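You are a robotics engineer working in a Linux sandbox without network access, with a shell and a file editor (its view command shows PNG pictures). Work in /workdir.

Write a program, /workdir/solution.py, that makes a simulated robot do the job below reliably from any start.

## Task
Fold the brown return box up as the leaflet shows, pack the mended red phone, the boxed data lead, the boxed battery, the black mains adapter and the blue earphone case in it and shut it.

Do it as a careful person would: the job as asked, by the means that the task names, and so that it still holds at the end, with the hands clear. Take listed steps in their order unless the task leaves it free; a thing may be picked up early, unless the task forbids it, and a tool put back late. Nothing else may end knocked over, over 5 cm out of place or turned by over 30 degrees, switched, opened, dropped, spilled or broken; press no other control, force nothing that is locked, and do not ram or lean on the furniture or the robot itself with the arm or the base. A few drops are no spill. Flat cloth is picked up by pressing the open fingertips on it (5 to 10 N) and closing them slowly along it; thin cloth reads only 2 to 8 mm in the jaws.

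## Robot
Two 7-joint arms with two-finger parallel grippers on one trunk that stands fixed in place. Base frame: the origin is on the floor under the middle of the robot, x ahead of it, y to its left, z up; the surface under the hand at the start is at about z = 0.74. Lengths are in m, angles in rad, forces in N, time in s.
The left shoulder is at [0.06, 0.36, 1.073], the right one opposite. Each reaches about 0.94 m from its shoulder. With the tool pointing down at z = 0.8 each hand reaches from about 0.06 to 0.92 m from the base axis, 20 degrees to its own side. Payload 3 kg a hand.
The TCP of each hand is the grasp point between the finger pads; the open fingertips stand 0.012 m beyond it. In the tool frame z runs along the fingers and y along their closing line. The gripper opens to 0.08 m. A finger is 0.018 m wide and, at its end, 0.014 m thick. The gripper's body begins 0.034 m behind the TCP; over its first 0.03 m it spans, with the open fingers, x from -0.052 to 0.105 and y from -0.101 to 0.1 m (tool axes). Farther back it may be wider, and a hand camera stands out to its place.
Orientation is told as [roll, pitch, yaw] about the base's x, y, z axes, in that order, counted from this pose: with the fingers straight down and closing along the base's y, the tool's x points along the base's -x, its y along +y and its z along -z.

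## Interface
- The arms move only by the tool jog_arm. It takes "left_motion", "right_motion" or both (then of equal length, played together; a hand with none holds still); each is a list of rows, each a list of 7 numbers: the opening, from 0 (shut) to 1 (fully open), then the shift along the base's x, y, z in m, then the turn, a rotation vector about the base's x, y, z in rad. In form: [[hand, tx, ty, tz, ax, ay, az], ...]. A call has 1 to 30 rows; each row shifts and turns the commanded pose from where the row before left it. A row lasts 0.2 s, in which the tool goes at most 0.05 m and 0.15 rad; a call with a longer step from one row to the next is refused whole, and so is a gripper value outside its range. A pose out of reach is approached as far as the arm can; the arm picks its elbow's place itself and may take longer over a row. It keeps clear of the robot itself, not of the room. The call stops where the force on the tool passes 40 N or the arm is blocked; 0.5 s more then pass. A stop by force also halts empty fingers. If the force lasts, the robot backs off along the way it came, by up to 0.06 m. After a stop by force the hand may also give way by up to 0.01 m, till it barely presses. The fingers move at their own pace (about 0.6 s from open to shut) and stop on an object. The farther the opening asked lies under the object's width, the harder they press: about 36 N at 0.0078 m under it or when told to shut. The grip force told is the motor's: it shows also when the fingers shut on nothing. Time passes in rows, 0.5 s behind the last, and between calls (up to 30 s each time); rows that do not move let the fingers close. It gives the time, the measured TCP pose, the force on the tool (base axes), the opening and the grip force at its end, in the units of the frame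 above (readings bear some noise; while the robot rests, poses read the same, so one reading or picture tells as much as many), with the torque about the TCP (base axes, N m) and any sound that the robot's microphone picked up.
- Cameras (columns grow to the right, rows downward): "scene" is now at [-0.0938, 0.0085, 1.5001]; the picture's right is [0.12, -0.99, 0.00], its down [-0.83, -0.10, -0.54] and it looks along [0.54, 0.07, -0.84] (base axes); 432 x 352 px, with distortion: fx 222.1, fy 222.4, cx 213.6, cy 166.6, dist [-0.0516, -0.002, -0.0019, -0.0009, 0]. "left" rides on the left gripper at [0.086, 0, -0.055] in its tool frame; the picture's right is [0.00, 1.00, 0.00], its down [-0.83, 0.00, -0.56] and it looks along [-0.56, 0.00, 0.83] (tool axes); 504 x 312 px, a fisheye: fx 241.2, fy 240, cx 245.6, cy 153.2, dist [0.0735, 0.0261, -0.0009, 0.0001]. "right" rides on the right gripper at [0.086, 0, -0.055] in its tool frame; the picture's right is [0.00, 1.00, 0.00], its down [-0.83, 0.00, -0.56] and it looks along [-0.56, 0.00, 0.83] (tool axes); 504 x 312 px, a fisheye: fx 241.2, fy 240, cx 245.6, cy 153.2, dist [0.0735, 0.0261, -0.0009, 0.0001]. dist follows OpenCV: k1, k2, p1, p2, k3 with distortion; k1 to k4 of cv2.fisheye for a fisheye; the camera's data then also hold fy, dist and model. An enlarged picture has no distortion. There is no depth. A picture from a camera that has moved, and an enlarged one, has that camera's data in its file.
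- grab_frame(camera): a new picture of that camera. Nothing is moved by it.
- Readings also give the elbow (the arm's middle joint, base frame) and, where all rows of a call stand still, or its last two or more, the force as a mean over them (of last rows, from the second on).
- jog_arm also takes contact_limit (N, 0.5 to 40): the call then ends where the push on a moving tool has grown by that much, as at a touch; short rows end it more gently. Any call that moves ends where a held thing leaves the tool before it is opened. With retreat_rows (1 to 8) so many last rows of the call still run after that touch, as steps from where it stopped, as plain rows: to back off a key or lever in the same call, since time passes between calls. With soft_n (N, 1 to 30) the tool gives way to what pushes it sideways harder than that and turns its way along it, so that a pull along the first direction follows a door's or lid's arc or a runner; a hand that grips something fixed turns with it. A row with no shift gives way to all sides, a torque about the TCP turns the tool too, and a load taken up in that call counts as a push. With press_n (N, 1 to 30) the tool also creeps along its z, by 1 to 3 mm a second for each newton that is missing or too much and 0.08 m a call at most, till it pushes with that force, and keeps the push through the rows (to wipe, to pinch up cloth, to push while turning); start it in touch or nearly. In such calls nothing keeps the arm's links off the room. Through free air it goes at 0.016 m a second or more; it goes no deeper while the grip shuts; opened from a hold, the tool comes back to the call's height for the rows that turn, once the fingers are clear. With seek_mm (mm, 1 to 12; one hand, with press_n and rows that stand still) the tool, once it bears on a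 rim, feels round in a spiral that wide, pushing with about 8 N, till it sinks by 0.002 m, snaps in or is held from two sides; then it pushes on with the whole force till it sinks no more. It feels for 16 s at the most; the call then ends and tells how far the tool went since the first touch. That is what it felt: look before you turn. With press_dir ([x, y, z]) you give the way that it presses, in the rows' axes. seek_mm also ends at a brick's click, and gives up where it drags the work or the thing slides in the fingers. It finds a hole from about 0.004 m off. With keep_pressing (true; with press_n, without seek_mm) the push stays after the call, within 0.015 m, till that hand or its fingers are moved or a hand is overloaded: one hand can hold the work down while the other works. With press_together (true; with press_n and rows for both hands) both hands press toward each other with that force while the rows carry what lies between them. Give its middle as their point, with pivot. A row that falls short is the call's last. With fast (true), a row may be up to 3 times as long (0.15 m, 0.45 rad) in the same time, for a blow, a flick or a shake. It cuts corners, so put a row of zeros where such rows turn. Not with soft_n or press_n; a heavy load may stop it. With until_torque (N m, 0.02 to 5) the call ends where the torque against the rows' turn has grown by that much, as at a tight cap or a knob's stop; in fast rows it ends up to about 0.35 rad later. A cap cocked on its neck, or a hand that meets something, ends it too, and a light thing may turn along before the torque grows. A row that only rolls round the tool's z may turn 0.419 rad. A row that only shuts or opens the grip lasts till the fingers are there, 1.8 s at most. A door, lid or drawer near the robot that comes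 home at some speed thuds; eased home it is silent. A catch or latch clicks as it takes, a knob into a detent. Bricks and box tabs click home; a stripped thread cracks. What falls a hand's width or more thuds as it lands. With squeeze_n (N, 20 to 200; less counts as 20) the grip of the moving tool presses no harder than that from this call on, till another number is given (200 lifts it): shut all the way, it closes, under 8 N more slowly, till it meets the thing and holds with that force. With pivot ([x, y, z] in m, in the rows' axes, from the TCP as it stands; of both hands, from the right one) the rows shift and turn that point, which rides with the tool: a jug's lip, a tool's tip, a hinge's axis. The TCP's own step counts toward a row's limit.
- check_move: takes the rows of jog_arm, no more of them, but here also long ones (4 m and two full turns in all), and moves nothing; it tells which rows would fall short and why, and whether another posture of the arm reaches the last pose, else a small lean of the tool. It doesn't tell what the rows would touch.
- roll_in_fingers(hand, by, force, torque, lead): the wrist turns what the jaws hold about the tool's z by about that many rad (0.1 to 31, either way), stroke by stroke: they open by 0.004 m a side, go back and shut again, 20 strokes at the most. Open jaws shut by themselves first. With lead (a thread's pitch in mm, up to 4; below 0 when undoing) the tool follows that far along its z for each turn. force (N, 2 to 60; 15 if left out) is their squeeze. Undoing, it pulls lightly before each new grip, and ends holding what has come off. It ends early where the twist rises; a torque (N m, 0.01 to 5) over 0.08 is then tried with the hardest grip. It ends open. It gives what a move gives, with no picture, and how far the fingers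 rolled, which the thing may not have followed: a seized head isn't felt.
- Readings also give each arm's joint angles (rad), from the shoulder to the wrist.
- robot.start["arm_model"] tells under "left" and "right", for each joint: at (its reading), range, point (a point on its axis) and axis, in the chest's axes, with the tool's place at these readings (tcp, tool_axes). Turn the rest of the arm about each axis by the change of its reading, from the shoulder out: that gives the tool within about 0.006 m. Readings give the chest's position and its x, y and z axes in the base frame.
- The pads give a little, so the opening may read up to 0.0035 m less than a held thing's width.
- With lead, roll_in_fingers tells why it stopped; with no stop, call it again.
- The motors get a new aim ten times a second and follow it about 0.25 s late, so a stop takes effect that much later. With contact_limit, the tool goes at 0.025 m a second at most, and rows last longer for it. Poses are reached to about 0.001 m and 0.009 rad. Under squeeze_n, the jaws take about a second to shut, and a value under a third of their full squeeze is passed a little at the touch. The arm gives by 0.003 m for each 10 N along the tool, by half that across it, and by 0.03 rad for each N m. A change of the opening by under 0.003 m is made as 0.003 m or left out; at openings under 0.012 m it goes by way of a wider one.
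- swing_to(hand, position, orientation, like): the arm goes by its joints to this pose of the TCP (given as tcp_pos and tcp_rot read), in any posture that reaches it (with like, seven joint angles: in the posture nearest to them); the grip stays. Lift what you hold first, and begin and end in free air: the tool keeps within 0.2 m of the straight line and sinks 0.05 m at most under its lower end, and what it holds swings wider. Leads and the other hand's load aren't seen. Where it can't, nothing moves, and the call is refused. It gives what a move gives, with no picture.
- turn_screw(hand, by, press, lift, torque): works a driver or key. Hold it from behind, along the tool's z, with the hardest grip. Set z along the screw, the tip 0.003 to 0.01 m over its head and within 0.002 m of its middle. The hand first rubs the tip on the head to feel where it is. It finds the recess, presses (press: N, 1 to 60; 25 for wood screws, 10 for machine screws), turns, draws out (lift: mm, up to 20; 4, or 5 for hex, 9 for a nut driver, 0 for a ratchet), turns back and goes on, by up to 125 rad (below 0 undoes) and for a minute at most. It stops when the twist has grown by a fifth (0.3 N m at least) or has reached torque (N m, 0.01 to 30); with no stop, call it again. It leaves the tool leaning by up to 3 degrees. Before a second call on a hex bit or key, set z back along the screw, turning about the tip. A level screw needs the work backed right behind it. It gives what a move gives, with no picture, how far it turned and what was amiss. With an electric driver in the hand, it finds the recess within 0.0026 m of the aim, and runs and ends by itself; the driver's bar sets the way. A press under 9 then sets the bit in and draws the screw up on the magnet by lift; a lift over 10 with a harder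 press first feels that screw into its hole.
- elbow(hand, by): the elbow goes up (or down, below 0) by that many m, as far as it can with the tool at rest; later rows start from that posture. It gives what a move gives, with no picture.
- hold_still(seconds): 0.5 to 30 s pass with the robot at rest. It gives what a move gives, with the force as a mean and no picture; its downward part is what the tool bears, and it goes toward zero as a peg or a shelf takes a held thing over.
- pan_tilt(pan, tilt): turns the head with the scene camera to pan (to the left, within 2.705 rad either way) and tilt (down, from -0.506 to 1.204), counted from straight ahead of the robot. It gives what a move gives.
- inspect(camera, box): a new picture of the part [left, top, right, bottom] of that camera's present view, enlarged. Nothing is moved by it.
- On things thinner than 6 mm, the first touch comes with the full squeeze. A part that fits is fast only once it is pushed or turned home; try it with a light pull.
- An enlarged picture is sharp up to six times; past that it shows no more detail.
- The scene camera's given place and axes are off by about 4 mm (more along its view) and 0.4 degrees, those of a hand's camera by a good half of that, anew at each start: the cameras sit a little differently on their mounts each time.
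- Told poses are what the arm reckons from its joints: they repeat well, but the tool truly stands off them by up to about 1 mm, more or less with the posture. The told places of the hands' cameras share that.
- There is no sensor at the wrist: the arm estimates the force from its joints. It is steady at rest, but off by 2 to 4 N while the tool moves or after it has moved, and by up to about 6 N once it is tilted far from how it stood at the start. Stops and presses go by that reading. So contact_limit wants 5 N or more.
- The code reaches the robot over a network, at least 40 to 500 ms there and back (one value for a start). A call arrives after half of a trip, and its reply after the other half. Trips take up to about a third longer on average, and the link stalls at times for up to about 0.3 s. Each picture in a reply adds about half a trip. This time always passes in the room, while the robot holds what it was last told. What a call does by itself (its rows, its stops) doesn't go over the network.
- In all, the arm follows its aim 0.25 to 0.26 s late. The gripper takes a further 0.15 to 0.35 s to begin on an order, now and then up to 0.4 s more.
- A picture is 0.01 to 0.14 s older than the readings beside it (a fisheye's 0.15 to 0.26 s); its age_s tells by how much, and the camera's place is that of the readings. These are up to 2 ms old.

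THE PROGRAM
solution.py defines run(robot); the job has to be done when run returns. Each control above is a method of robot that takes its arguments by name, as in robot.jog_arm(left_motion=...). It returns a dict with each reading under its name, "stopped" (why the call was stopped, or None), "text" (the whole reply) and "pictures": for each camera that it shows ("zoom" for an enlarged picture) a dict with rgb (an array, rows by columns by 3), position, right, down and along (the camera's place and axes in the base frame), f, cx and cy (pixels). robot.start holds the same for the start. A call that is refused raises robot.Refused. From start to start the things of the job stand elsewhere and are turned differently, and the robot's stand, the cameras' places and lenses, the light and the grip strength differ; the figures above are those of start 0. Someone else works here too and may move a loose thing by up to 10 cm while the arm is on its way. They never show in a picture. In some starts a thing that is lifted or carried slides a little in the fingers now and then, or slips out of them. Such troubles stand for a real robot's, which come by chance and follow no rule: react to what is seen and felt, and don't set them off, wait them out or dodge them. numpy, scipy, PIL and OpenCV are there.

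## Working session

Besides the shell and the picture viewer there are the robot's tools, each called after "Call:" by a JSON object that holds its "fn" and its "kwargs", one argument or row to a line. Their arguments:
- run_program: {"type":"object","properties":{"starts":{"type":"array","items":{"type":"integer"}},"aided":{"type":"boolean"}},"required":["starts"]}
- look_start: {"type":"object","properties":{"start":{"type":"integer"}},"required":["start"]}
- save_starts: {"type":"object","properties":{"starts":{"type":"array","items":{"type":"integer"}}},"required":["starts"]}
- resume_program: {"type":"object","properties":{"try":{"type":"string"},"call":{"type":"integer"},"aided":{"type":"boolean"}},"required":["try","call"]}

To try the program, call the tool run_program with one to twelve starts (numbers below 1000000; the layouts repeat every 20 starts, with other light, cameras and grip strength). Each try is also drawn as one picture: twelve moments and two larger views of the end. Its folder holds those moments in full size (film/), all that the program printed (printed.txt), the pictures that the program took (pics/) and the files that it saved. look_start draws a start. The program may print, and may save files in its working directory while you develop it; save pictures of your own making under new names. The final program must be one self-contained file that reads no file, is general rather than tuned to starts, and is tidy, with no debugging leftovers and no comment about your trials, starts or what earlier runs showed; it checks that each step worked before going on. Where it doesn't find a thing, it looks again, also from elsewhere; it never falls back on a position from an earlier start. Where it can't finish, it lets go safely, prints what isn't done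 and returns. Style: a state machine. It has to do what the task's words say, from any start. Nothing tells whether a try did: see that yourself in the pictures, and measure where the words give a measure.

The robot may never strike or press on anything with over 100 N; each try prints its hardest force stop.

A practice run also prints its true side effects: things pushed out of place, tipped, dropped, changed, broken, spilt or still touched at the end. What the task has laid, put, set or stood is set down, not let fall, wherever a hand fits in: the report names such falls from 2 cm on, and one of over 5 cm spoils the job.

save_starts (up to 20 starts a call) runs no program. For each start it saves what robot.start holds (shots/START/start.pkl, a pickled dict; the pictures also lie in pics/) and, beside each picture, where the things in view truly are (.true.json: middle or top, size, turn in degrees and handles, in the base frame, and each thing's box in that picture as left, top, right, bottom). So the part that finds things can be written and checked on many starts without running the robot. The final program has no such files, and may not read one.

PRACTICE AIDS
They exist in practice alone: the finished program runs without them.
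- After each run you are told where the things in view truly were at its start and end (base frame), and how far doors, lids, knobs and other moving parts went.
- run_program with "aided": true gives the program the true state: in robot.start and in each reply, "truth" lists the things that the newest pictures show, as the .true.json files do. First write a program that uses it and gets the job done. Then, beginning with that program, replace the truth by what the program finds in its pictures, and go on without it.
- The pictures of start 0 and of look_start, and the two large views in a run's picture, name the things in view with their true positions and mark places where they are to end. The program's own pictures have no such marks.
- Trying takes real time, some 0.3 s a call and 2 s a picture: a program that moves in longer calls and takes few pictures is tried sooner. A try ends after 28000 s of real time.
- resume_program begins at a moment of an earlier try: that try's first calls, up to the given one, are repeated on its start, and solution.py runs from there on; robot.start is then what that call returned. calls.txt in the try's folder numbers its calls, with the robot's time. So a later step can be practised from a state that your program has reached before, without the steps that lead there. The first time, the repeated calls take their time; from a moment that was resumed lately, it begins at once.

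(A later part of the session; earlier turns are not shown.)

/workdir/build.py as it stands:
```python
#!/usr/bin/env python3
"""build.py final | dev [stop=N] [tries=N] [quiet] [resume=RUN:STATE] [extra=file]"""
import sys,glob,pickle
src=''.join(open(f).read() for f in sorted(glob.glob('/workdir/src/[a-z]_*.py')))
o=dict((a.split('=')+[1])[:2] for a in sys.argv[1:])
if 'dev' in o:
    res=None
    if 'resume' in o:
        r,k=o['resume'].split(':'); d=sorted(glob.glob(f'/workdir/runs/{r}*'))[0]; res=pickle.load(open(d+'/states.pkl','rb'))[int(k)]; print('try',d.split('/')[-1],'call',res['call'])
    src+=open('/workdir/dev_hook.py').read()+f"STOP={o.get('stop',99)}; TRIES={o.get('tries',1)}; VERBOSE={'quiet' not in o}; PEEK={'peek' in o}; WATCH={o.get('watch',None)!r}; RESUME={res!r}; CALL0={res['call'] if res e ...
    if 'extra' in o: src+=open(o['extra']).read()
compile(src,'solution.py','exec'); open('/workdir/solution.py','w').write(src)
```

Call:
{"fn": "resume_program", "kwargs": {
  "try": "099_start5",
  "call": 408,
  "aided": true
}}

```text
start 5: the program ran to its end; ended at 1965 s after 565 calls; force stops 0; side effects: home phone was dropped, not set down; home lead was dropped, not set down; home battery was dropped, not set down; mended red phone was let fall 7 cm into its place; boxed data lead was let fall 6 cm into its place; boxed battery was let fall 7 cm into its place; picture: runs/115_start5/film.png
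truly, at the start (base frame, m): brown return box middle [0.454, 0.137, 0.741], turned -8.0 degrees; mended red phone middle [0.326, -0.193, 0.752], turned -90.0 degrees; brown return box inside top [0.455, 0.138, 0.743], turned -8.0 degrees; boxed data lead middle [0.401, -0.175, 0.752], turned -90.0 degrees; boxed battery middle [0.475, -0.213, 0.752], turned -90.0 degrees; black mains adapter middle [0.546, -0.169, 0.754], turned -90.0 degrees; blue earphone case middle [0.596, -0.231, 0.753], turned -90.0 degrees; grey goods tray middle [0.458, -0.193, 0.744], turned -90.0 degrees; brown return box right side middle [0.595, 0.117, 0.741], turned to 0.0 degrees (shut 90.0, open 0.0); brown return box back wall middle [0.471, 0.258, 0.741], turned to -0.0 degrees (shut 90.0, open 0.0); white charging lead middle [0.567, -0.31, 0.742]; brown return box right back ear middle [0.611, 0.234, 0.741], turned to 0.0 degrees (shut 90.0, open 0.0); brown return box front wall middle [0.438, 0.015, 0.741], turned to -0.0 degrees (shut 90.0, open 0.0); brown return box right front ear middle [0.579, 0.001, 0.741], turned to -0.0 degrees (shut 90.0, open 0.0); brown return box wall top middle [0.433, -0.018, 0.741], turned to -0.0 degrees (shut 90.0, open 0.0); brown return box left side middle [0.314, 0.156, 0.741], turned to 0.0 degrees (shut 90.0, open 0.0)
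truly, at the end (base frame, m): brown return box middle [0.498, -0.012, 0.741], turned 0.0 degrees; mended red phone middle [0.454, -0.051, 0.751], turned -2.0 degrees; brown return box inside top [0.498, -0.01, 0.743], turned 0.0 degrees; boxed data lead middle [0.552, -0.05, 0.751], turned -175.0 degrees; boxed battery middle [0.429, 0.028, 0.751], turned -179.0 degrees; blue earphone case middle [0.57, 0.03, 0.752], turned 92.0 degrees; black charging lead middle [0.567, -0.434, 0.742]; white charging lead middle [0.568, -0.558, 0.742]; white charging lead middle [0.567, -0.31, 0.742]; wide plug middle [0.667, -0.46, 0.744], turned -90.0 degrees; round pin plug middle [0.67, -0.408, 0.744], turned -90.0 degrees; small flat plug middle [0.666, -0.532, 0.744], turned -90.0 degrees; wide plug middle [0.667, -0.336, 0.744], turned -90.0 degrees; grey goods tray middle [0.458, -0.193, 0.744], turned -90.0 degrees; wide plug middle [0.667, -0.584, 0.744], turned -90.0 degrees; small flat plug middle [0.666, -0.284, 0.744], turned -90.0 degrees
truly, parts that move: brown return box right side turns from 90 (shut) to 0 (open) degrees: 0 at the start, 0 to 89.3 on the way, 89.3 at the end; brown return box back wall turns from 90 (shut) to 0 (open) degrees: -0 at the start, -0 to 90.4 on the way, 88 at the end; brown return box right back ear turns from 90 (shut) to 0 (open) degrees: 0 at the start, 0 to 98.5 on the way, 89.9 at the end; brown return box front wall turns from 90 (shut) to 0 (open) degrees: -0 at the start, -0 to 89.7 on the way, 89.6 at the end; brown return box right front ear turns from 90 (shut) to 0 (open) degrees: -0 at the start, -0 to 89.6 on the way, 89.6 at the end; brown return box wall top turns from 90 (shut) to 0 (open) degrees: -0 at the start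, -0 to 79.2 on the way, 79.2 at the end; brown return box left side turns from 90 (shut) to 0 (open) degrees: 0 at the start, 0 to 91.2 on the way, 91.2 at the end; brown return box lid flap turns from 90 (shut) to 0 (open) degrees: 69.3 at the start, 69.2 to 108.2 on the way, 87.9 at the end
  let go red phone at -60 -50 5 -> [-58.  -51.1  11. ] -5.0 0 @ 443
!! 12 pack the red phone @443: staged
   sight@ 456 [-59.5 -51.5] 355 0 1.3 true [-58.1 -51.2  11. ] -5.0 0
   way [48.7 27.6  0. ]
   sight@ 486 [-10.7 -23.9] 355 0 1.33 true [ -9.8 -23.6  11. ] -5.0 0
   grasp@ 499 True [-10.8 -24.4  22.4] 43.5 [0.154, -0.002, 3.056]
  let go data lead at 60 -36 0 -> [ 61.1 -37.2  11. ] -179.0 0 @ 540
!! 13 pack the data lead @540: staged
   sight@ 550 [ 62.  -37.3] 180 0 1.66 true [ 61.  -37.2  11. ] -179.0 0
   way [5.7 5.6 0. ]
   sight@ 579 [ 67.7 -33.7] 180 0 1.58 true [ 66.1 -32.3  11. ] -179.0 0
   grasp@ 592 True [ 67.8 -34.   22.8] 41.7 [-0.157, 0.003, -0.002]
  let go battery at -62 25 10 -> [-61.4  25.8  11. ] -9.0 0 @ 631
!! 14 pack the battery @631: staged
   sight@ 645 [-61.8  23.5] 349 0 1.45 true [-61.6  25.7  11. ] -9.0 0
   way [20.9 11.8  0. ]
   sight@ 675 [-42.9  35.4] 350 0 1.45 true [-41.5  36.6  11. ] -9.0 0
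   grasp@ 688 True [-42.7  35.8  20.4] 45.6 [0.0, 0.182, -0.175]
  let go mains adapter at 38 -54 29 -> [ 30.7 -58.1  30. ] -150.0 0 @ 732
!! 15 pack the mains adapter @732: staged
   sight@ 741 [ 41.7 -53.1] 206 0 1.29 true [ 30.7 -58.   30. ] -150.0 0
   way [ 8.1 13.8  0. ]
   sight@ 762 [ 45.7 -42.3] 207 0 1.4 true [ 38.8 -44.   30. ] -150.0 0
   grasp@ 776 True [ 45.2 -42.4  38.6] 37.1 [-0.154, 0.173, 0.444]
  let go earphone case at 40 -5 10 -> [39.2 -0.  21. ] -178.0 33 @ 822
!! 16 pack the earphone case @822: staged
   sight@ 837 [43.   0.6] 0 0 1.53 true [39.1 -0.1 21. ] -178.0 33
   way [-23.1   6.4   0. ]
   sight@ 859 [39.9  9.9] 0 0 1.56 true [36.2 10.  18. ] -179.0 17
   way [-27.1  -7.    0. ]
   sight@ 889 [11.8  4.9] 0 0 1.45 true [10.2  4.2 12. ] -178.0 0
   grasp@ 903 True [11.5  4.  23.3] 47.1 [-0.087, 0.166, 1.553]
   sight@ 945 [74.  40.9] 0 0 1.57 true [71.5 41.7 12. ] 92.0 0
end state 19/19 calls 973 clock 1964.1 real 941
```

```bash
cd /workdir; rm -rf src_115; cp -r src src_115; ./build.py final; cp solution.py final_116.py; wc -l solution.py; awk 'length>130' solution.py | wc -l; python3 -m pyflakes solution.py 2>&1 | head; diff final_111.py solution.py | grep '^>' | cut -c3-
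```

```text
1654 solution.py
0
python3.13: No module named pyflakes
from itertools import cycle, product
FLARE = 0.3           # by how much a finger thickens for each mm above its tip
    def route(self, hand, goal, height):
        self.move(step=45, **{hand: self.route(hand, goal, height) for hand, goal in goals.items()})
    def shifted(self, shift):
        return Sighting(Frame(*(self.origin + shift)[:2], self.yaw), self.shape, self.score)

def lowest_reach(spot, rot, gap, points, margin):
    """The height of the TCP down to which the open hand, lowered over a spot, keeps off the base and the points."""
    tips = vec(9, gap / 2 + FINGER)
    spot = spot + UP * (CARD + 0.5 + np.abs(rot[2]) @ (*tips, TIP))
    x, y, z = ((points - spot) @ rot).T
    passing = (points - spot) * (1, 1, 0) - TIP * UP      # where the points are as the fingertips come by
    beside, passed_by = ((np.abs(offsets @ rot[:, :2]) - tips).max(1) - margin for offsets in (points - spot, passing))
    underside = np.where(passed_by < 0, TIP, np.clip(TIP - beside / FLARE, -BODY_FOOT, TIP))
    under = np.maximum.reduce([-35 - x, x - 105, np.abs(y) - BODY_END]) < margin
    return spot[2] + (underside - z)[under].max(initial=0)


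def deepest_grip(seen, points, margin):
    """The height down to which both fingers get beside a good in the box, and the waypoint for that."""
    width = seen.shape.width
    azimuths = range(150, 391, 30) if seen.shape.is_round else wrap(seen.yaw + vec(0, 180), 270)
    grips = []
    for azimuth, lean, roll in product(azimuths, (0, 10), (0, -5, 5, -9, 9, -13, 13)):
        if abs(azimuth - 270) < 140:
            rot = BASE.tool(azimuth, lean, roll)
            height = lowest_reach(seen.origin, rot, width + 12, points, margin)
            grips.append((height - TIP + width / 2 * abs(sin(roll)), seen.at((0, 0, height), rot, width + 12)))
    return min(grips, key=lambda grip: grip[0])


def free_shifts(seen, bounds):
    """Slides of a good, the shortest first, that keep it clear of the bounds or take it no nearer to them."""
    def margin(shift):
        return room(seen, seen.shape.length, seen.shape.width, bounds - shift)

    for shift in (distance * vec(cos(a), sin(a), 0) for distance in range(8, 81, 4) for a in range(0, 360, 15)):
        if all(margin(shift * k / 5) >= min(6, margin(0)) for k in range(1, 6)):
            yield shift


def match_shape(view, shape, around, reach, floor):
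        plans = feature_plans(view, around, reach + cells * pitch, pitch, floor + shape.height)
def find_good(view, good, around, reach, least=0.85, floor=TRAY_FLOOR):
    matches = [match_shape(view, shape, around, reach, floor) for shape in good.shapes]
def inward(u):
    """The azimuth that keeps the hand's camera over the inside of the box."""
    return 0 if u < 0 else 180


        self.stowed = set()   # the goods that the hand has set down in their berths
        box, _ = fit_box(views, box)
        _, share = fit_box(views, box, mounts=dict(eyes.mounts))      # allowing for the camera's error
        require(share > 0.55, "the blank isn't in sight")
    def floor_under(self, name, seen):
        """The height of the base, or of the packed good on which the named one lies."""
        return CARD + self.pile(name, *self.box.local(seen.origin)[:2], 14, 14)

        for shift in free_shifts(Sighting(grip, shape, seen.score), np.r_[neighbours, tray_rim(self.tray)]):
            if jaw_room(shape, grip, neighbours - shift) > 7:
    def grasp(self, name):
        """Shut the jaws on a good; tells whether their width is one of its widths."""
        width = self.arms.jaws("right", 0, squeeze=20)
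        self.load = min(GOODS[name].shapes, key=lambda shape: abs(shape.width - width))
        self.stowed.discard(name)
        return abs(self.load.width - width) < 5

            require(self.grasp(name), f"the {name} isn't in the jaws")
            shape = self.load
        azimuth = inward(u)
        arms.go("right", *arms.route("right", box.at((u, v, 95), tilted), 95), step=30)
        self.stowed.add(name)
    def sight_in_box(self, name, seen):
        """How a good lies in the box, as the hand's camera shows it from above."""
        view = self.eyes.from_above("right", seen.origin, inward(self.box.local(seen.origin)[0]))
        for reach in (90, 20):
            seen = seen and find_good(view, GOODS[name], seen, reach, 0.75, self.floor_under(name, seen))
        require(seen, f"the {name} isn't under the hand")
        return seen

    def nudge(self, name, seen, shift):
        """Slide a good that lies in the box; tells how it lies then."""
        tools = [box.tool(inward(u), lean, roll) for lean in (0, -8, 8) for roll in (0, -8, 8)]
        tool = max(tools, key=lambda rot: min(4, *(body_room(spot + k * shift, rot, box.edges()) for k in (0, 0.5, 1))))
        self.drag(seen, shift)
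        return self.sight_in_box(name, seen.shifted(shift))

    def grip_in_box(self, name, seen, margin):
        """A waypoint at which the jaws can take a good that lies in the box, or None."""
        tops = [self.box.point(top) + CARD * UP for top in self.packed.values()]
        height, grip = deepest_grip(seen, np.concatenate([self.box.edges() + CARD / 2 * UP, *tops]), margin)
        return grip if height < self.floor_under(name, seen) + seen.shape.height - 3.5 - margin / 2 else None

    def way_to_grip(self, name, seen):
        """The shortest slide that brings a good in the box to where the jaws can take it, or None."""
        beside = self.packed.values() if self.floor_under(name, seen) == CARD else []
        bounds = self.box.point(np.concatenate([np.empty((0, 3)), *beside]))
        places = [(shift, seen.shifted(shift)) for shift in free_shifts(seen, bounds)]
        return next((shift for margin in (4, 1) for shift, place in places
                     if self.is_packed(place) and self.grip_in_box(name, place, margin)), None)

    def retrieve(self, name, seen):
        """Take up a good that has fallen into the box and stow it; tells how it lies then."""
        arms, seen = self.arms, self.sight_in_box(name, seen)
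        for _ in range(4):
            grip = self.grip_in_box(name, seen, 1)
            if grip:
                pos, rot, gap = grip
                arms.travel(130, right=BASE.at(pos + 50 * UP, rot, gap))
                arms.go("right", BASE.at(pos + seen.shape.height * UP), step=8)
                blocked = arms.lower("right", pos[2])
                arms.go("right", BASE.at((*pos[:2], arms.pos("right")[2] + blocked)))
                if self.grasp(name):
                    arms.go("right", BASE.at(arms.aim["right"][0] + 15 * UP), step=5)
                    return self.stow(name)
                self.load = None
                arms.jaws("right", gap)
            shift = self.way_to_grip(name, seen)
            if shift is None:
                break
            seen = self.nudge(name, seen, shift)
        print(f"The {name} fell into the box, and the hand has no room to take it up again.")
        return seen
        elif name not in self.stowed:
            seen = self.retrieve(name, seen)
            seen = self.nudge(name, seen, self.box.axes @ vec(*-self.overhang(seen, 6), 0))
```

Call:
{"fn": "run_program", "kwargs": {
  "starts": [61,63,67,68,69,70,73,74,77,79],
  "aided": false
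}}

```text
start 61: the program ran to its end; ended at 1321 s after 629 calls; force stops 1, the hardest at 40 N; side effects: none; picture: runs/116_start61/film.png
truly, at the start (base frame, m): brown return box middle [0.523, 0.237, 0.741], turned 20.0 degrees; mended red phone middle [0.376, -0.093, 0.752], turned -90.0 degrees; brown return box inside top [0.522, 0.239, 0.743], turned 20.0 degrees; boxed data lead middle [0.451, -0.075, 0.752], turned -90.0 degrees; boxed battery middle [0.525, -0.113, 0.752], turned -90.0 degrees; black mains adapter middle [0.596, -0.069, 0.754], turned -90.0 degrees; blue earphone case middle [0.646, -0.131, 0.753], turned -90.0 degrees; brown return box right back ear middle [0.616, 0.397, 0.741], turned to 0.0 degrees (shut 90.0, open 0.0); brown return box back wall middle [0.481, 0.352, 0.741], turned to -0.0 degrees (shut 90.0, open 0.0); brown return box right side middle [0.656, 0.286, 0.741], turned to 0.0 degrees (shut 90.0, open 0.0); brown return box right lid wing middle [0.562, 0.511, 0.741], turned to 0.0 degrees (shut 90.0, open 0.0); brown return box lid middle [0.441, 0.462, 0.741], turned to 0.0 degrees (shut 90.0, open 0.0); white charging lead middle [0.617, -0.21, 0.742]; grey goods tray middle [0.508, -0.093, 0.744], turned -90.0 degrees; brown return box right front ear middle [0.697, 0.176, 0.741], turned to -0.0 degrees (shut 90.0, open 0.0); brown return box front wall middle [0.565, 0.122, 0.741], turned to -0.0 degrees (shut 90.0, open 0.0)
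truly, at the end (base frame, m): brown return box middle [0.515, 0.087, 0.741], turned 0.0 degrees; mended red phone middle [0.474, 0.051, 0.751], turned 0.0 degrees; brown return box inside top [0.515, 0.089, 0.743], turned 0.0 degrees; boxed data lead middle [0.568, 0.052, 0.751], turned -180.0 degrees; boxed battery middle [0.45, 0.126, 0.751], turned 0.0 degrees; black mains adapter middle [0.524, 0.125, 0.753], turned 179.0 degrees; blue earphone case middle [0.591, 0.129, 0.752], turned 178.0 degrees; white charging lead middle [0.617, -0.458, 0.742]; black charging lead middle [0.617, -0.334, 0.742]; small flat plug middle [0.716, -0.432, 0.744], turned -90.0 degrees; wide plug middle [0.717, -0.484, 0.744], turned -90.0 degrees; wide plug middle [0.717, -0.36, 0.744], turned -90.0 degrees; white charging lead middle [0.617, -0.21, 0.742]; wide plug middle [0.717, -0.556, 0.744], turned -90.0 degrees; round pin plug middle [0.72, -0.308, 0.744], turned -90.0 degrees; wide plug middle [0.717, -0.236, 0.744], turned -90.0 degrees
truly, parts that move: brown return box right back ear turns from 90 (shut) to 0 (open) degrees: 0 at the start, -28.1 to 172 on the way, 90.1 at the end; brown return box back wall turns from 90 (shut) to 0 (open) degrees: -0 at the start, -0.6 to 90.4 on the way, 87.9 at the end; brown return box right side turns from 90 (shut) to 0 (open) degrees: 0 at the start, 0 to 147.1 on the way, 88.9 at the end; brown return box right lid wing turns from 90 (shut) to 0 (open) degrees: 0 at the start, 0 to 166.6 on the way, 91.7 at the end; brown return box lid turns from 90 (shut) to 0 (open) degrees: 0 at the start, 0 to 92 on the way, 92 at the end; brown return box right front ear turns from 90 (shut) to 0 (open) degrees: -0 at the start, -28.1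 to 170.2 on the way, 89.6 at the end; brown return box front wall turns from 90 (shut) to 0 (open) degrees: -0 at the start, -0 to 90.4 on the way, 89.6 at the end; brown return box lid flap turns from 90 (shut) to 0 (open) degrees: 0 at the start, 0 to 125.9 on the way, 87.9 at the end
fold the far wing: stopped in row 16 (right hand): the force on the tool passed its limit at 40 N (the readings are from after the stop); the commanded pose is now the measured one

start 63: the program ran to its end; ended at 1354 s after 686 calls; force stops 0; side effects: none; picture: runs/116_start63/film.png
truly, at the start (base frame, m): brown return box middle [0.499, 0.213, 0.741], turned -8.0 degrees; mended red phone middle [0.406, -0.091, 0.752], turned -89.0 degrees; brown return box inside top [0.499, 0.215, 0.743], turned -8.0 degrees; boxed data lead middle [0.481, -0.071, 0.752], turned -89.0 degrees; boxed battery middle [0.555, -0.108, 0.752], turned -89.0 degrees; black mains adapter middle [0.626, -0.063, 0.754], turned -89.0 degrees; blue earphone case middle [0.677, -0.125, 0.753], turned -89.0 degrees; brown return box back wall middle [0.516, 0.334, 0.741], turned to -0.0 degrees (shut 90.0, open 0.0); brown return box right back ear middle [0.656, 0.309, 0.741], turned to 0.0 degrees (shut 90.0, open 0.0); brown return box lid middle [0.533, 0.45, 0.741], turned to 0.0 degrees (shut 90.0, open 0.0); brown return box right lid wing middle [0.663, 0.435, 0.741], turned to 0.0 degrees (shut 90.0, open 0.0); brown return box right side middle [0.639, 0.193, 0.741], turned to 0.0 degrees (shut 90.0, open 0.0); white charging lead middle [0.667, -0.21, 0.742]; grey goods tray middle [0.538, -0.089, 0.744], turned -89.0 degrees; brown return box left back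 ear middle [0.375, 0.35, 0.741], turned to 0.0 degrees (shut 90.0, open 0.0); small flat plug middle [0.766, -0.184, 0.744], turned -90.0 degrees
truly, at the end (base frame, m): brown return box middle [0.513, 0.098, 0.741], turned 1.0 degrees; mended red phone middle [0.471, 0.062, 0.751], turned 1.0 degrees; brown return box inside top [0.513, 0.1, 0.743], turned 1.0 degrees; boxed data lead middle [0.571, 0.061, 0.751], turned -179.0 degrees; boxed battery middle [0.447, 0.136, 0.751], turned 2.0 degrees; black mains adapter middle [0.52, 0.137, 0.753], turned -180.0 degrees; blue earphone case middle [0.59, 0.142, 0.752], turned -179.0 degrees; white charging lead middle [0.667, -0.458, 0.742]; black charging lead middle [0.667, -0.334, 0.742]; white charging lead middle [0.667, -0.21, 0.742]; small flat plug middle [0.766, -0.432, 0.744], turned -90.0 degrees; wide plug middle [0.767, -0.484, 0.744], turned -90.0 degrees; wide plug middle [0.767, -0.36, 0.744], turned -90.0 degrees; wide plug middle [0.767, -0.556, 0.744], turned -90.0 degrees; round pin plug middle [0.77, -0.308, 0.744], turned -90.0 degrees; brown return box left back ear middle [0.43, 0.186, 0.772], turned to 89.7 degrees (shut 90.0, open 0.0)
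truly, parts that move: brown return box back wall turns from 90 (shut) to 0 (open) degrees: -0 at the start, -1 to 90.4 on the way, 87.9 at the end; brown return box right back ear turns from 90 (shut) to 0 (open) degrees: 0 at the start, -27.9 to 170.1 on the way, 90 at the end; brown return box lid turns from 90 (shut) to 0 (open) degrees: 0 at the start, 0 to 92.1 on the way, 92.1 at the end; brown return box right lid wing turns from 90 (shut) to 0 (open) degrees: 0 at the start, 0 to 166.5 on the way, 90.8 at the end; brown return box right side turns from 90 (shut) to 0 (open) degrees: 0 at the start, 0 to 146.9 on the way, 88.8 at the end; brown return box left back ear turns from 90 (shut) to 0 (open) degrees: 0 at the start, -27.9 to 169.8 on the way, 89.7 at the end; brown return box left lid wing turns from 90 (shut) to 0 (open) degrees: 0 at the start, 0 to 168.1 on the way, 91.8 at the end; brown return box lid flap turns from 90 (shut) to 0 (open) degrees: 0 at the start, 0 to 124.9 on the way, 87.8 at the end
roll the front wall over: stopped in row 1 (left hand): the arm was blocked (arm near the other arm); the commanded pose is now the measured one
roll the front wall over: stopped in row 2 (left hand): the arm was blocked (arm near the other arm); the commanded pose is now the measured one
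roll the front wall over: the tabs didn't click home

start 67: the program ran to its end; ended at 1098 s after 592 calls; force stops 0; side effects: none; picture: runs/116_start67/film.png
truly, at the start (base frame, m): brown return box middle [0.582, 0.201, 0.741], turned 33.0 degrees; mended red phone middle [0.476, -0.143, 0.752], turned -90.0 degrees; brown return box inside top [0.581, 0.203, 0.743], turned 33.0 degrees; boxed data lead middle [0.551, -0.125, 0.752], turned -90.0 degrees; boxed battery middle [0.625, -0.163, 0.752], turned -90.0 degrees; black mains adapter middle [0.696, -0.119, 0.754], turned -90.0 degrees; blue earphone case middle [0.746, -0.181, 0.753], turned -90.0 degrees; brown return box front wall middle [0.649, 0.098, 0.741], turned to -0.0 degrees (shut 90.0, open 0.0); brown return box right side middle [0.702, 0.278, 0.741], turned to -0.0 degrees (shut 90.0, open 0.0); brown return box right front ear middle [0.765, 0.179, 0.741], turned to -0.0 degrees (shut 90.0, open 0.0); brown return box wall top middle [0.667, 0.07, 0.741], turned to -0.0 degrees (shut 90.0, open 0.0); brown return box inner wall middle [0.685, 0.042, 0.741], turned to -0.0 degrees (shut 90.0, open 0.0); brown return box back wall middle [0.516, 0.304, 0.741], turned to -0.0 degrees (shut 90.0, open 0.0); brown return box right back ear middle [0.638, 0.377, 0.741], turned to 0.0 degrees (shut 90.0, open 0.0); brown return box left side middle [0.463, 0.124, 0.741], turned to 0.0 degrees (shut 90.0, open 0.0); brown return box left front ear middle [0.527, 0.025, 0.741], turned to -0.0 degrees (shut 90.0, open 0.0)
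truly, at the end (base frame, m): brown return box middle [0.525, 0.034, 0.741], turned 0.0 degrees; mended red phone middle [0.483, -0.002, 0.751], turned 0.0 degrees; brown return box inside top [0.525, 0.035, 0.743], turned 0.0 degrees; boxed data lead middle [0.58, -0.003, 0.751], turned -180.0 degrees; boxed battery middle [0.46, 0.074, 0.751], turned 1.0 degrees; black mains adapter middle [0.533, 0.073, 0.753], turned -179.0 degrees; blue earphone case middle [0.603, 0.076, 0.752], turned -180.0 degrees; black charging lead middle [0.717, -0.384, 0.742]; white charging lead middle [0.717, -0.508, 0.742]; white charging lead middle [0.717, -0.26, 0.742]; grey goods tray middle [0.608, -0.143, 0.744], turned -90.0 degrees; brown return box wall top middle [0.525, -0.055, 0.803], turned to 81.5 degrees (shut 90.0, open 0.0)
truly, parts that move: brown return box front wall turns from 90 (shut) to 0 (open) degrees: -0 at the start, -0 to 90.4 on the way, 89.6 at the end; brown return box right side turns from 90 (shut) to 0 (open) degrees: -0 at the start, -0 to 146.9 on the way, 88.9 at the end; brown return box right front ear turns from 90 (shut) to 0 (open) degrees: -0 at the start, -27.9 to 172 on the way, 89.6 at the end; brown return box wall top turns from 90 (shut) to 0 (open) degrees: -0 at the start, -1.4 to 97 on the way, 81.5 at the end; brown return box inner wall turns from 90 (shut) to 0 (open) degrees: -0 at the start, -1 to 111.5 on the way, 97.8 at the end; brown return box back wall turns from 90 (shut) to 0 (open) degrees: -0 at the start, -0.7 to 90.4 on the way, 87.9 at the end; brown return box right back ear turns from 90 (shut) to 0 (open) degrees: 0 at the start, -27.9 to 170.5 on the way, 90 at the end; brown return box left side turns from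 90 (shut) to 0 (open) degrees: 0 at the start, 0 to 147 on the way, 88.9 at the end

start 68: the program ran to its end; ended at 1166 s after 622 calls; force stops 0; side effects: none; picture: runs/116_start68/film.png
truly, at the start (base frame, m): brown return box middle [0.492, 0.256, 0.741], turned 4.0 degrees; mended red phone middle [0.376, -0.093, 0.752], turned -90.0 degrees; brown return box inside top [0.492, 0.258, 0.743], turned 4.0 degrees; boxed data lead middle [0.451, -0.075, 0.752], turned -90.0 degrees; boxed battery middle [0.525, -0.113, 0.752], turned -90.0 degrees; black mains adapter middle [0.596, -0.069, 0.754], turned -90.0 degrees; blue earphone case middle [0.646, -0.131, 0.753], turned -90.0 degrees; white charging lead middle [0.617, -0.21, 0.742]; small flat plug middle [0.716, -0.184, 0.744], turned -90.0 degrees; wide plug middle [0.717, -0.236, 0.744], turned -90.0 degrees; grey goods tray middle [0.508, -0.093, 0.744], turned -90.0 degrees; black charging lead middle [0.617, -0.334, 0.742]; brown return box right back ear middle [0.626, 0.383, 0.741], turned to 0.0 degrees (shut 90.0, open 0.0); round pin plug middle [0.72, -0.308, 0.744], turned -90.0 degrees; brown return box back wall middle [0.484, 0.378, 0.741], turned to -0.0 degrees (shut 90.0, open 0.0); brown return box right side middle [0.634, 0.265, 0.741], turned to 0.0 degrees (shut 90.0, open 0.0)
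truly, at the end (base frame, m): brown return box middle [0.515, 0.083, 0.741], turned 0.0 degrees; mended red phone middle [0.474, 0.048, 0.751], turned 0.0 degrees; brown return box inside top [0.515, 0.085, 0.743], turned 0.0 degrees; boxed data lead middle [0.572, 0.047, 0.751], turned -180.0 degrees; boxed battery middle [0.451, 0.121, 0.751], turned 0.0 degrees; black mains adapter middle [0.523, 0.121, 0.753], turned -178.0 degrees; blue earphone case middle [0.594, 0.124, 0.752], turned 178.0 degrees; white charging lead middle [0.617, -0.458, 0.742]; black charging lead middle [0.617, -0.334, 0.742]; small flat plug middle [0.716, -0.432, 0.744], turned -90.0 degrees; wide plug middle [0.717, -0.484, 0.744], turned -90.0 degrees; wide plug middle [0.717, -0.36, 0.744], turned -90.0 degrees; white charging lead middle [0.617, -0.21, 0.742]; wide plug middle [0.717, -0.556, 0.744], turned -90.0 degrees; round pin plug middle [0.72, -0.308, 0.744], turned -90.0 degrees; grey goods tray middle [0.508, -0.093, 0.744], turned -90.0 degrees
truly, parts that move: brown return box right back ear turns from 90 (shut) to 0 (open) degrees: 0 at the start, -27.9 to 170.8 on the way, 90.1 at the end; brown return box back wall turns from 90 (shut) to 0 (open) degrees: -0 at the start, -0.9 to 90.4 on the way, 87.9 at the end; brown return box right side turns from 90 (shut) to 0 (open) degrees: 0 at the start, 0 to 147 on the way, 88.9 at the end; brown return box lid flap turns from 90 (shut) to 0 (open) degrees: -0 at the start, -0 to 126 on the way, 88 at the end; brown return box lid turns from 90 (shut) to 0 (open) degrees: 0 at the start, 0 to 91.9 on the way, 91.9 at the end; brown return box left lid wing turns from 90 (shut) to 0 (open) degrees: 0 at the start, 0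 to 169.3 on the way, 91.4 at the end; brown return box right lid wing turns from 90 (shut) to 0 (open) degrees: 0 at the start, 0 to 167 on the way, 90.1 at the end; brown return box left back ear turns from 90 (shut) to 0 (open) degrees: 0 at the start, -27.9 to 171.9 on the way, 89.7 at the end

start 69: the program ran to its end; ended at 1189 s after 644 calls; force stops 0; side effects: none; picture: runs/116_start69/film.png
truly, at the start (base frame, m): brown return box middle [0.427, 0.218, 0.741], turned -9.0 degrees; mended red phone middle [0.326, -0.093, 0.752], turned -90.0 degrees; brown return box inside top [0.427, 0.22, 0.743], turned -9.0 degrees; boxed data lead middle [0.401, -0.075, 0.752], turned -90.0 degrees; boxed battery middle [0.475, -0.113, 0.752], turned -90.0 degrees; black mains adapter middle [0.546, -0.069, 0.754], turned -90.0 degrees; blue earphone case middle [0.596, -0.131, 0.753], turned -90.0 degrees; box leaflet middle [0.774, 0.215, 0.873], turned -86.0 degrees; brown return box right back ear middle [0.586, 0.311, 0.741], turned to 0.0 degrees (shut 90.0, open 0.0); brown return box right side middle [0.567, 0.195, 0.741], turned to 0.0 degrees (shut 90.0, open 0.0); white charging lead middle [0.567, -0.21, 0.742]; black charging lead middle [0.567, -0.334, 0.742]; brown return box right lid wing middle [0.596, 0.437, 0.741], turned to 0.0 degrees (shut 90.0, open 0.0); wide plug middle [0.667, -0.236, 0.744], turned -90.0 degrees; small flat plug middle [0.666, -0.184, 0.744], turned -90.0 degrees; brown return box back wall middle [0.447, 0.339, 0.741], turned to -0.0 degrees (shut 90.0, open 0.0)
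truly, at the end (base frame, m): brown return box middle [0.487, 0.081, 0.741], turned -1.0 degrees; mended red phone middle [0.445, 0.045, 0.751], turned 0.0 degrees; brown return box inside top [0.487, 0.082, 0.743], turned -1.0 degrees; boxed data lead middle [0.54, 0.045, 0.751], turned 180.0 degrees; boxed battery middle [0.422, 0.121, 0.751], turned 0.0 degrees; black mains adapter middle [0.495, 0.12, 0.753], turned 179.0 degrees; blue earphone case middle [0.564, 0.122, 0.752], turned 179.0 degrees; white charging lead middle [0.567, -0.458, 0.742]; black charging lead middle [0.567, -0.334, 0.742]; small flat plug middle [0.666, -0.432, 0.744], turned -90.0 degrees; wide plug middle [0.667, -0.484, 0.744], turned -90.0 degrees; wide plug middle [0.667, -0.36, 0.744], turned -90.0 degrees; wide plug middle [0.667, -0.556, 0.744], turned -90.0 degrees; round pin plug middle [0.67, -0.308, 0.744], turned -90.0 degrees; white charging lead middle [0.567, -0.21, 0.742]; wide plug middle [0.667, -0.236, 0.744], turned -90.0 degrees
truly, parts that move: brown return box right back ear turns from 90 (shut) to 0 (open) degrees: 0 at the start, -35.9 to 172 on the way, 90.2 at the end; brown return box right side turns from 90 (shut) to 0 (open) degrees: 0 at the start, 0 to 148.8 on the way, 89.3 at the end; brown return box right lid wing turns from 90 (shut) to 0 (open) degrees: 0 at the start, 0 to 168.3 on the way, 90.8 at the end; brown return box back wall turns from 90 (shut) to 0 (open) degrees: -0 at the start, -0.8 to 90.4 on the way, 87.9 at the end; brown return box lid flap turns from 90 (shut) to 0 (open) degrees: 0 at the start, 0 to 125.1 on the way, 87.9 at the end; brown return box left lid wing turns from 90 (shut) to 0 (open) degrees: 0 at the start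, 0 to 167.8 on the way, 90.7 at the end; brown return box lid turns from 90 (shut) to 0 (open) degrees: 0 at the start, -0.2 to 92 on the way, 92 at the end; brown return box left back ear turns from 90 (shut) to 0 (open) degrees: 0 at the start, -27.9 to 172 on the way, 89.7 at the end
shut the lid: stopped in row 5 (left hand): the arm was blocked (forearm on something outside); the commanded pose is now the measured one

start 70: the program ran to its end; ended at 1147 s after 620 calls; force stops 0; side effects: none; picture: runs/116_start70/film.png
truly, at the start (base frame, m): brown return box middle [0.543, 0.169, 0.741], turned 6.0 degrees; mended red phone middle [0.426, -0.143, 0.752], turned -90.0 degrees; brown return box inside top [0.543, 0.171, 0.743], turned 6.0 degrees; boxed data lead middle [0.501, -0.125, 0.752], turned -90.0 degrees; boxed battery middle [0.575, -0.163, 0.752], turned -90.0 degrees; black mains adapter middle [0.646, -0.119, 0.754], turned -90.0 degrees; blue earphone case middle [0.696, -0.181, 0.753], turned -90.0 degrees; brown return box back wall middle [0.531, 0.291, 0.741], turned to -0.0 degrees (shut 90.0, open 0.0); brown return box left back ear middle [0.39, 0.272, 0.741], turned to 0.0 degrees (shut 90.0, open 0.0); brown return box left side middle [0.401, 0.155, 0.741], turned to 0.0 degrees (shut 90.0, open 0.0); grey goods tray middle [0.558, -0.143, 0.744], turned -90.0 degrees; brown return box lid middle [0.52, 0.407, 0.741], turned to 0.0 degrees (shut 90.0, open 0.0); white charging lead middle [0.667, -0.26, 0.742]; brown return box right back ear middle [0.673, 0.3, 0.741], turned to 0.0 degrees (shut 90.0, open 0.0); brown return box right side middle [0.684, 0.183, 0.741], turned to 0.0 degrees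 (shut 90.0, open 0.0); brown return box front wall middle [0.555, 0.047, 0.741], turned to -0.0 degrees (shut 90.0, open 0.0)
truly, at the end (base frame, m): brown return box middle [0.514, 0.035, 0.741], turned 0.0 degrees; mended red phone middle [0.47, -0.001, 0.751], turned 1.0 degrees; brown return box inside top [0.514, 0.037, 0.743], turned 0.0 degrees; boxed data lead middle [0.568, -0.001, 0.751], turned -179.0 degrees; boxed battery middle [0.451, 0.076, 0.751], turned 0.0 degrees; black mains adapter middle [0.52, 0.076, 0.753], turned 180.0 degrees; blue earphone case middle [0.59, 0.076, 0.752], turned 179.0 degrees; black charging lead middle [0.667, -0.384, 0.742]; white charging lead middle [0.667, -0.508, 0.742]; white charging lead middle [0.667, -0.26, 0.742]; grey goods tray middle [0.558, -0.143, 0.744], turned -90.0 degrees; wide plug middle [0.767, -0.41, 0.744], turned -90.0 degrees; small flat plug middle [0.766, -0.482, 0.744], turned -90.0 degrees; round pin plug middle [0.77, -0.358, 0.744], turned -90.0 degrees; wide plug middle [0.767, -0.534, 0.744], turned -90.0 degrees; brown return box wall top middle [0.514, -0.054, 0.803], turned to 83.0 degrees (shut 90.0, open 0.0)
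truly, parts that move: brown return box back wall turns from 90 (shut) to 0 (open) degrees: -0 at the start, -1.1 to 90.4 on the way, 88 at the end; brown return box left back ear turns from 90 (shut) to 0 (open) degrees: 0 at the start, -31.6 to 172 on the way, 89.8 at the end; brown return box left side turns from 90 (shut) to 0 (open) degrees: 0 at the start, 0 to 147.8 on the way, 88.9 at the end; brown return box lid turns from 90 (shut) to 0 (open) degrees: 0 at the start, 0 to 92 on the way, 92 at the end; brown return box right back ear turns from 90 (shut) to 0 (open) degrees: 0 at the start, -27.9 to 172 on the way, 90.1 at the end; brown return box right side turns from 90 (shut) to 0 (open) degrees: 0 at the start, 0 to 147 on the way, 88.9 at the end; brown return box front wall turns from 90 (shut) to 0 (open) degrees: -0 at the start, -0 to 90.4 on the way, 89.6 at the end; brown return box lid flap turns from 90 (shut) to 0 (open) degrees: 0 at the start, 0 to 124.1 on the way, 87.8 at the end

start 73: the program ran to its end; ended at 1195 s after 619 calls; force stops 0; side effects: none; picture: runs/116_start73/film.png
truly, at the start (base frame, m): brown return box middle [0.446, 0.193, 0.741], turned -4.0 degrees; mended red phone middle [0.376, -0.143, 0.752], turned -90.0 degrees; brown return box inside top [0.446, 0.194, 0.743], turned -4.0 degrees; boxed data lead middle [0.451, -0.125, 0.752], turned -90.0 degrees; boxed battery middle [0.525, -0.163, 0.752], turned -90.0 degrees; black mains adapter middle [0.596, -0.119, 0.754], turned -90.0 degrees; blue earphone case middle [0.646, -0.181, 0.753], turned -90.0 degrees; brown return box right back ear middle [0.596, 0.3, 0.741], turned to 0.0 degrees (shut 90.0, open 0.0);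 brown return box right side middle [0.588, 0.183, 0.741], turned to 0.0 degrees (shut 90.0, open 0.0); white charging lead middle [0.617, -0.26, 0.742]; black charging lead middle [0.617, -0.384, 0.742]; wide plug middle [0.717, -0.286, 0.744], turned -90.0 degrees; brown return box back wall middle [0.455, 0.315, 0.741], turned to -0.0 degrees (shut 90.0, open 0.0); round pin plug middle [0.72, -0.358, 0.744], turned -90.0 degrees; small flat plug middle [0.716, -0.234, 0.744], turned -90.0 degrees; brown return box right lid wing middle [0.593, 0.426, 0.741], turned to 0.0 degrees (shut 90.0, open 0.0)
truly, at the end (base frame, m): brown return box middle [0.515, 0.037, 0.741], turned 0.0 degrees; mended red phone middle [0.473, 0.0, 0.751], turned 0.0 degrees; brown return box inside top [0.515, 0.038, 0.743], turned 0.0 degrees; boxed data lead middle [0.569, -0.001, 0.751], turned -179.0 degrees; boxed battery middle [0.453, 0.077, 0.751], turned 0.0 degrees; black mains adapter middle [0.524, 0.074, 0.753], turned -180.0 degrees; blue earphone case middle [0.591, 0.078, 0.752], turned 178.0 degrees; black charging lead middle [0.617, -0.384, 0.742]; white charging lead middle [0.617, -0.508, 0.742]; white charging lead middle [0.617, -0.26, 0.742]; wide plug middle [0.717, -0.41, 0.744], turned -90.0 degrees; small flat plug middle [0.716, -0.482, 0.744], turned -90.0 degrees; round pin plug middle [0.72, -0.358, 0.744], turned -90.0 degrees; wide plug middle [0.717, -0.534, 0.744], turned -90.0 degrees; grey goods tray middle [0.503, -0.142, 0.744], turned -90.0 degrees; wide plug middle [0.717, -0.286, 0.744], turned -90.0 degrees
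truly, parts that move: brown return box right back ear turns from 90 (shut) to 0 (open) degrees: 0 at the start, -31.6 to 171 on the way, 90 at the end; brown return box right side turns from 90 (shut) to 0 (open) degrees: 0 at the start, 0 to 147.8 on the way, 89.9 at the end; brown return box back wall turns from 90 (shut) to 0 (open) degrees: -0 at the start, -0.7 to 90.4 on the way, 87.9 at the end; brown return box right lid wing turns from 90 (shut) to 0 (open) degrees: 0 at the start, 0 to 167.5 on the way, 91.8 at the end; brown return box lid flap turns from 90 (shut) to 0 (open) degrees: -0 at the start, -0 to 127.1 on the way, 87.7 at the end; brown return box lid turns from 90 (shut) to 0 (open) degrees: 0 at the start, 0 to 92.1 on the way, 92.1 at the end; brown return box left lid wing turns from 90 (shut) to 0 (open) degrees: 0 at the start, 0 to 168.4 on the way, 91.8 at the end; brown return box left back ear turns from 90 (shut) to 0 (open) degrees: 0 at the start, -34.7 to 172 on the way, 89.6 at the end

start 74: the program ran to its end; ended at 1335 s after 633 calls; force stops 0; side effects: none; picture: runs/116_start74/film.png
truly, at the start (base frame, m): brown return box middle [0.45, 0.109, 0.741], turned -15.0 degrees; mended red phone middle [0.376, -0.243, 0.752], turned -90.0 degrees; brown return box inside top [0.451, 0.111, 0.743], turned -15.0 degrees; boxed data lead middle [0.451, -0.225, 0.752], turned -90.0 degrees; boxed battery middle [0.525, -0.263, 0.752], turned -90.0 degrees; black mains adapter middle [0.596, -0.219, 0.754], turned -90.0 degrees; blue earphone case middle [0.646, -0.281, 0.753], turned -90.0 degrees; brown return box right back ear middle [0.617, 0.187, 0.741], turned to 0.0 degrees (shut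 90.0, open 0.0); box leaflet middle [0.837, 0.006, 0.873], turned -85.0 degrees; brown return box right side middle [0.588, 0.073, 0.741], turned to 0.0 degrees (shut 90.0, open 0.0); brown return box right lid wing middle [0.638, 0.311, 0.741], turned to 0.0 degrees (shut 90.0, open 0.0); brown return box right front ear middle [0.558, -0.041, 0.741], turned to -0.0 degrees (shut 90.0, open 0.0); brown return box back wall middle [0.481, 0.227, 0.741], turned to -0.0 degrees (shut 90.0, open 0.0); grey goods tray middle [0.508, -0.243, 0.744], turned -90.0 degrees; white charging lead middle [0.617, -0.36, 0.742]; black charging lead middle [0.617, -0.484, 0.742]
truly, at the end (base frame, m): brown return box middle [0.516, -0.059, 0.741], turned 0.0 degrees; mended red phone middle [0.474, -0.096, 0.751], turned 0.0 degrees; brown return box inside top [0.516, -0.058, 0.743], turned 0.0 degrees; boxed data lead middle [0.569, -0.096, 0.751], turned 180.0 degrees; boxed battery middle [0.452, -0.02, 0.751], turned 0.0 degrees; black mains adapter middle [0.526, -0.02, 0.753], turned -180.0 degrees; blue earphone case middle [0.59, -0.018, 0.752], turned -180.0 degrees; black charging lead middle [0.617, -0.484, 0.742]; white charging lead middle [0.617, -0.36, 0.742]; grey goods tray middle [0.508, -0.243, 0.744], turned -90.0 degrees; white charging lead middle [0.617, -0.608, 0.742]; brown return box wall top middle [0.516, -0.148, 0.803], turned to 82.9 degrees (shut 90.0, open 0.0); brown return box left front ear middle [0.434, -0.148, 0.772], turned to 89.6 degrees (shut 90.0, open 0.0); brown return box front wall middle [0.516, -0.151, 0.772], turned to 89.6 degrees (shut 90.0, open 0.0); round pin plug middle [0.72, -0.458, 0.744], turned -90.0 degrees; wide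 plug middle [0.717, -0.386, 0.744], turned -90.0 degrees
truly, parts that move: brown return box right back ear turns from 90 (shut) to 0 (open) degrees: 0 at the start, -33.6 to 172 on the way, 90.2 at the end; brown return box right side turns from 90 (shut) to 0 (open) degrees: 0 at the start, 0 to 148.3 on the way, 88.9 at the end; brown return box right lid wing turns from 90 (shut) to 0 (open) degrees: 0 at the start, 0 to 165.8 on the way, 91.5 at the end; brown return box right front ear turns from 90 (shut) to 0 (open) degrees: -0 at the start, -33.7 to 171.1 on the way, 89.6 at the end; brown return box back wall turns from 90 (shut) to 0 (open) degrees: -0 at the start, -0.6 to 90.4 on the way, 87.9 at the end; brown return box lid flap turns from 90 (shut) to 0 (open) degrees: -0 at the start, -0 to 124.4 on the way, 87.8 at the end; brown return box left lid wing turns from 90 (shut) to 0 (open) degrees: 0 at the start, 0 to 165.9 on the way, 91.8 at the end; brown return box lid turns from 90 (shut) to 0 (open) degrees: 0 at the start, 0 to 92 on the way, 92 at the end
pack the mains adapter: the mains adapter isn't in the jaws

start 77: the program ran to its end; ended at 1374 s after 636 calls; force stops 0; side effects: none; picture: runs/116_start77/film.png
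truly, at the start (base frame, m): brown return box middle [0.463, 0.216, 0.741], turned 12.0 degrees; mended red phone middle [0.364, -0.091, 0.752], turned -90.0 degrees; brown return box inside top [0.463, 0.218, 0.743], turned 12.0 degrees; boxed data lead middle [0.439, -0.072, 0.752], turned -90.0 degrees; boxed battery middle [0.514, -0.11, 0.752], turned -90.0 degrees; black mains adapter middle [0.584, -0.065, 0.754], turned -90.0 degrees; blue earphone case middle [0.635, -0.127, 0.753], turned -90.0 degrees; white charging lead middle [0.617, -0.21, 0.742]; grey goods tray middle [0.496, -0.09, 0.744], turned -90.0 degrees; brown return box back wall middle [0.438, 0.336, 0.741], turned to -0.0 degrees (shut 90.0, open 0.0); black charging lead middle [0.617, -0.334, 0.742]; small flat plug middle [0.716, -0.184, 0.744], turned -90.0 degrees; brown return box right side middle [0.602, 0.246, 0.741], turned to 0.0 degrees (shut 90.0, open 0.0); wide plug middle [0.717, -0.236, 0.744], turned -90.0 degrees; brown return box right back ear middle [0.578, 0.361, 0.741], turned to 0.0 degrees (shut 90.0, open 0.0); brown return box inner wall middle [0.502, 0.031, 0.741], turned to -0.0 degrees (shut 90.0, open 0.0)
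truly, at the end (base frame, m): brown return box middle [0.515, 0.087, 0.741], turned 1.0 degrees; mended red phone middle [0.474, 0.05, 0.751], turned 1.0 degrees; brown return box inside top [0.515, 0.089, 0.743], turned 1.0 degrees; boxed data lead middle [0.571, 0.051, 0.751], turned -179.0 degrees; boxed battery middle [0.45, 0.125, 0.751], turned 1.0 degrees; black mains adapter middle [0.522, 0.126, 0.753], turned -177.0 degrees; blue earphone case middle [0.592, 0.127, 0.752], turned -179.0 degrees; white charging lead middle [0.617, -0.458, 0.742]; black charging lead middle [0.617, -0.334, 0.742]; small flat plug middle [0.716, -0.432, 0.744], turned -90.0 degrees; wide plug middle [0.717, -0.484, 0.744], turned -90.0 degrees; wide plug middle [0.717, -0.36, 0.744], turned -90.0 degrees; white charging lead middle [0.617, -0.21, 0.742]; wide plug middle [0.717, -0.556, 0.744], turned -90.0 degrees; round pin plug middle [0.72, -0.308, 0.744], turned -90.0 degrees; wide plug middle [0.717, -0.236, 0.744], turned -90.0 degrees
truly, parts that move: brown return box back wall turns from 90 (shut) to 0 (open) degrees: -0 at the start, -0.7 to 90.4 on the way, 87.9 at the end; brown return box right side turns from 90 (shut) to 0 (open) degrees: 0 at the start, 0 to 147.3 on the way, 89.6 at the end; brown return box right back ear turns from 90 (shut) to 0 (open) degrees: 0 at the start, -29.2 to 172 on the way, 90.6 at the end; brown return box inner wall turns from 90 (shut) to 0 (open) degrees: -0 at the start, -1 to 110.4 on the way, 98.7 at the end; brown return box lid flap turns from 90 (shut) to 0 (open) degrees: 0 at the start, 0 to 125.6 on the way, 87.8 at the end; brown return box lid turns from 90 (shut) to 0 (open) degrees: -0 at the start, -0 to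 92.1 on the way, 92.1 at the end; brown return box right lid wing turns from 90 (shut) to 0 (open) degrees: 0 at the start, 0 to 167.7 on the way, 93.1 at the end; brown return box left lid wing turns from 90 (shut) to 0 (open) degrees: 0 at the start, 0 to 167 on the way, 92.9 at the end

start 79: the program ran to its end; ended at 1273 s after 619 calls; force stops 0; side effects: none; picture: runs/116_start79/film.png
truly, at the start (base frame, m): brown return box middle [0.444, 0.211, 0.741], turned 7.0 degrees; mended red phone middle [0.376, -0.093, 0.752], turned -90.0 degrees; brown return box inside top [0.443, 0.212, 0.743], turned 7.0 degrees; boxed data lead middle [0.451, -0.075, 0.752], turned -90.0 degrees; boxed battery middle [0.525, -0.113, 0.752], turned -90.0 degrees; black mains adapter middle [0.596, -0.069, 0.754], turned -90.0 degrees; blue earphone case middle [0.646, -0.131, 0.753], turned -90.0 degrees; brown return box right side middle [0.585, 0.229, 0.741], turned to 0.0 degrees (shut 90.0, open 0.0); white charging lead middle [0.617, -0.21, 0.742]; brown return box right front ear middle [0.6, 0.112, 0.741], turned to -0.0 degrees (shut 90.0, open 0.0); brown return box front wall middle [0.459, 0.089, 0.741], turned to -0.0 degrees (shut 90.0, open 0.0); grey goods tray middle [0.508, -0.093, 0.744], turned -90.0 degrees; brown return box right back ear middle [0.569, 0.345, 0.741], turned to 0.0 degrees (shut 90.0, open 0.0); brown return box wall top middle [0.464, 0.056, 0.741], turned to -0.0 degrees (shut 90.0, open 0.0); brown return box back wall middle [0.428, 0.332, 0.741], turned to -0.0 degrees (shut 90.0, open 0.0); small flat plug middle [0.716, -0.184, 0.744], turned -90.0 degrees
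truly, at the end (base frame, m): brown return box middle [0.514, 0.09, 0.741], turned 1.0 degrees; mended red phone middle [0.472, 0.054, 0.751], turned 1.0 degrees; brown return box inside top [0.514, 0.092, 0.743], turned 1.0 degrees; boxed data lead middle [0.568, 0.056, 0.751], turned -178.0 degrees; boxed battery middle [0.45, 0.129, 0.751], turned 1.0 degrees; black mains adapter middle [0.52, 0.13, 0.753], turned -179.0 degrees; blue earphone case middle [0.588, 0.134, 0.752], turned -179.0 degrees; white charging lead middle [0.617, -0.458, 0.742]; black charging lead middle [0.617, -0.334, 0.742]; small flat plug middle [0.716, -0.432, 0.744], turned -90.0 degrees; wide plug middle [0.717, -0.484, 0.744], turned -90.0 degrees; wide plug middle [0.717, -0.36, 0.744], turned -90.0 degrees; white charging lead middle [0.617, -0.21, 0.742]; wide plug middle [0.717, -0.556, 0.744], turned -90.0 degrees; round pin plug middle [0.72, -0.308, 0.744], turned -90.0 degrees; grey goods tray middle [0.508, -0.093, 0.744], turned -90.0 degrees
truly, parts that move: brown return box right side turns from 90 (shut) to 0 (open) degrees: 0 at the start, 0 to 147.2 on the way, 88.8 at the end; brown return box right front ear turns from 90 (shut) to 0 (open) degrees: -0 at the start, -28.5 to 172 on the way, 89.6 at the end; brown return box front wall turns from 90 (shut) to 0 (open) degrees: -0 at the start, -0 to 90.4 on the way, 89.6 at the end; brown return box right back ear turns from 90 (shut) to 0 (open) degrees: 0 at the start, -28.5 to 172 on the way, 90.1 at the end; brown return box wall top turns from 90 (shut) to 0 (open) degrees: -0 at the start, -1.3 to 97.2 on the way, 80.8 at the end; brown return box back wall turns from 90 (shut) to 0 (open) degrees: -0 at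 the start, -1.2 to 90.4 on the way, 87.9 at the end; brown return box lid flap turns from 90 (shut) to 0 (open) degrees: 0 at the start, 0 to 124.3 on the way, 88.1 at the end; brown return box lid turns from 90 (shut) to 0 (open) degrees: -0 at the start, -0 to 91.7 on the way, 91.7 at the end
```

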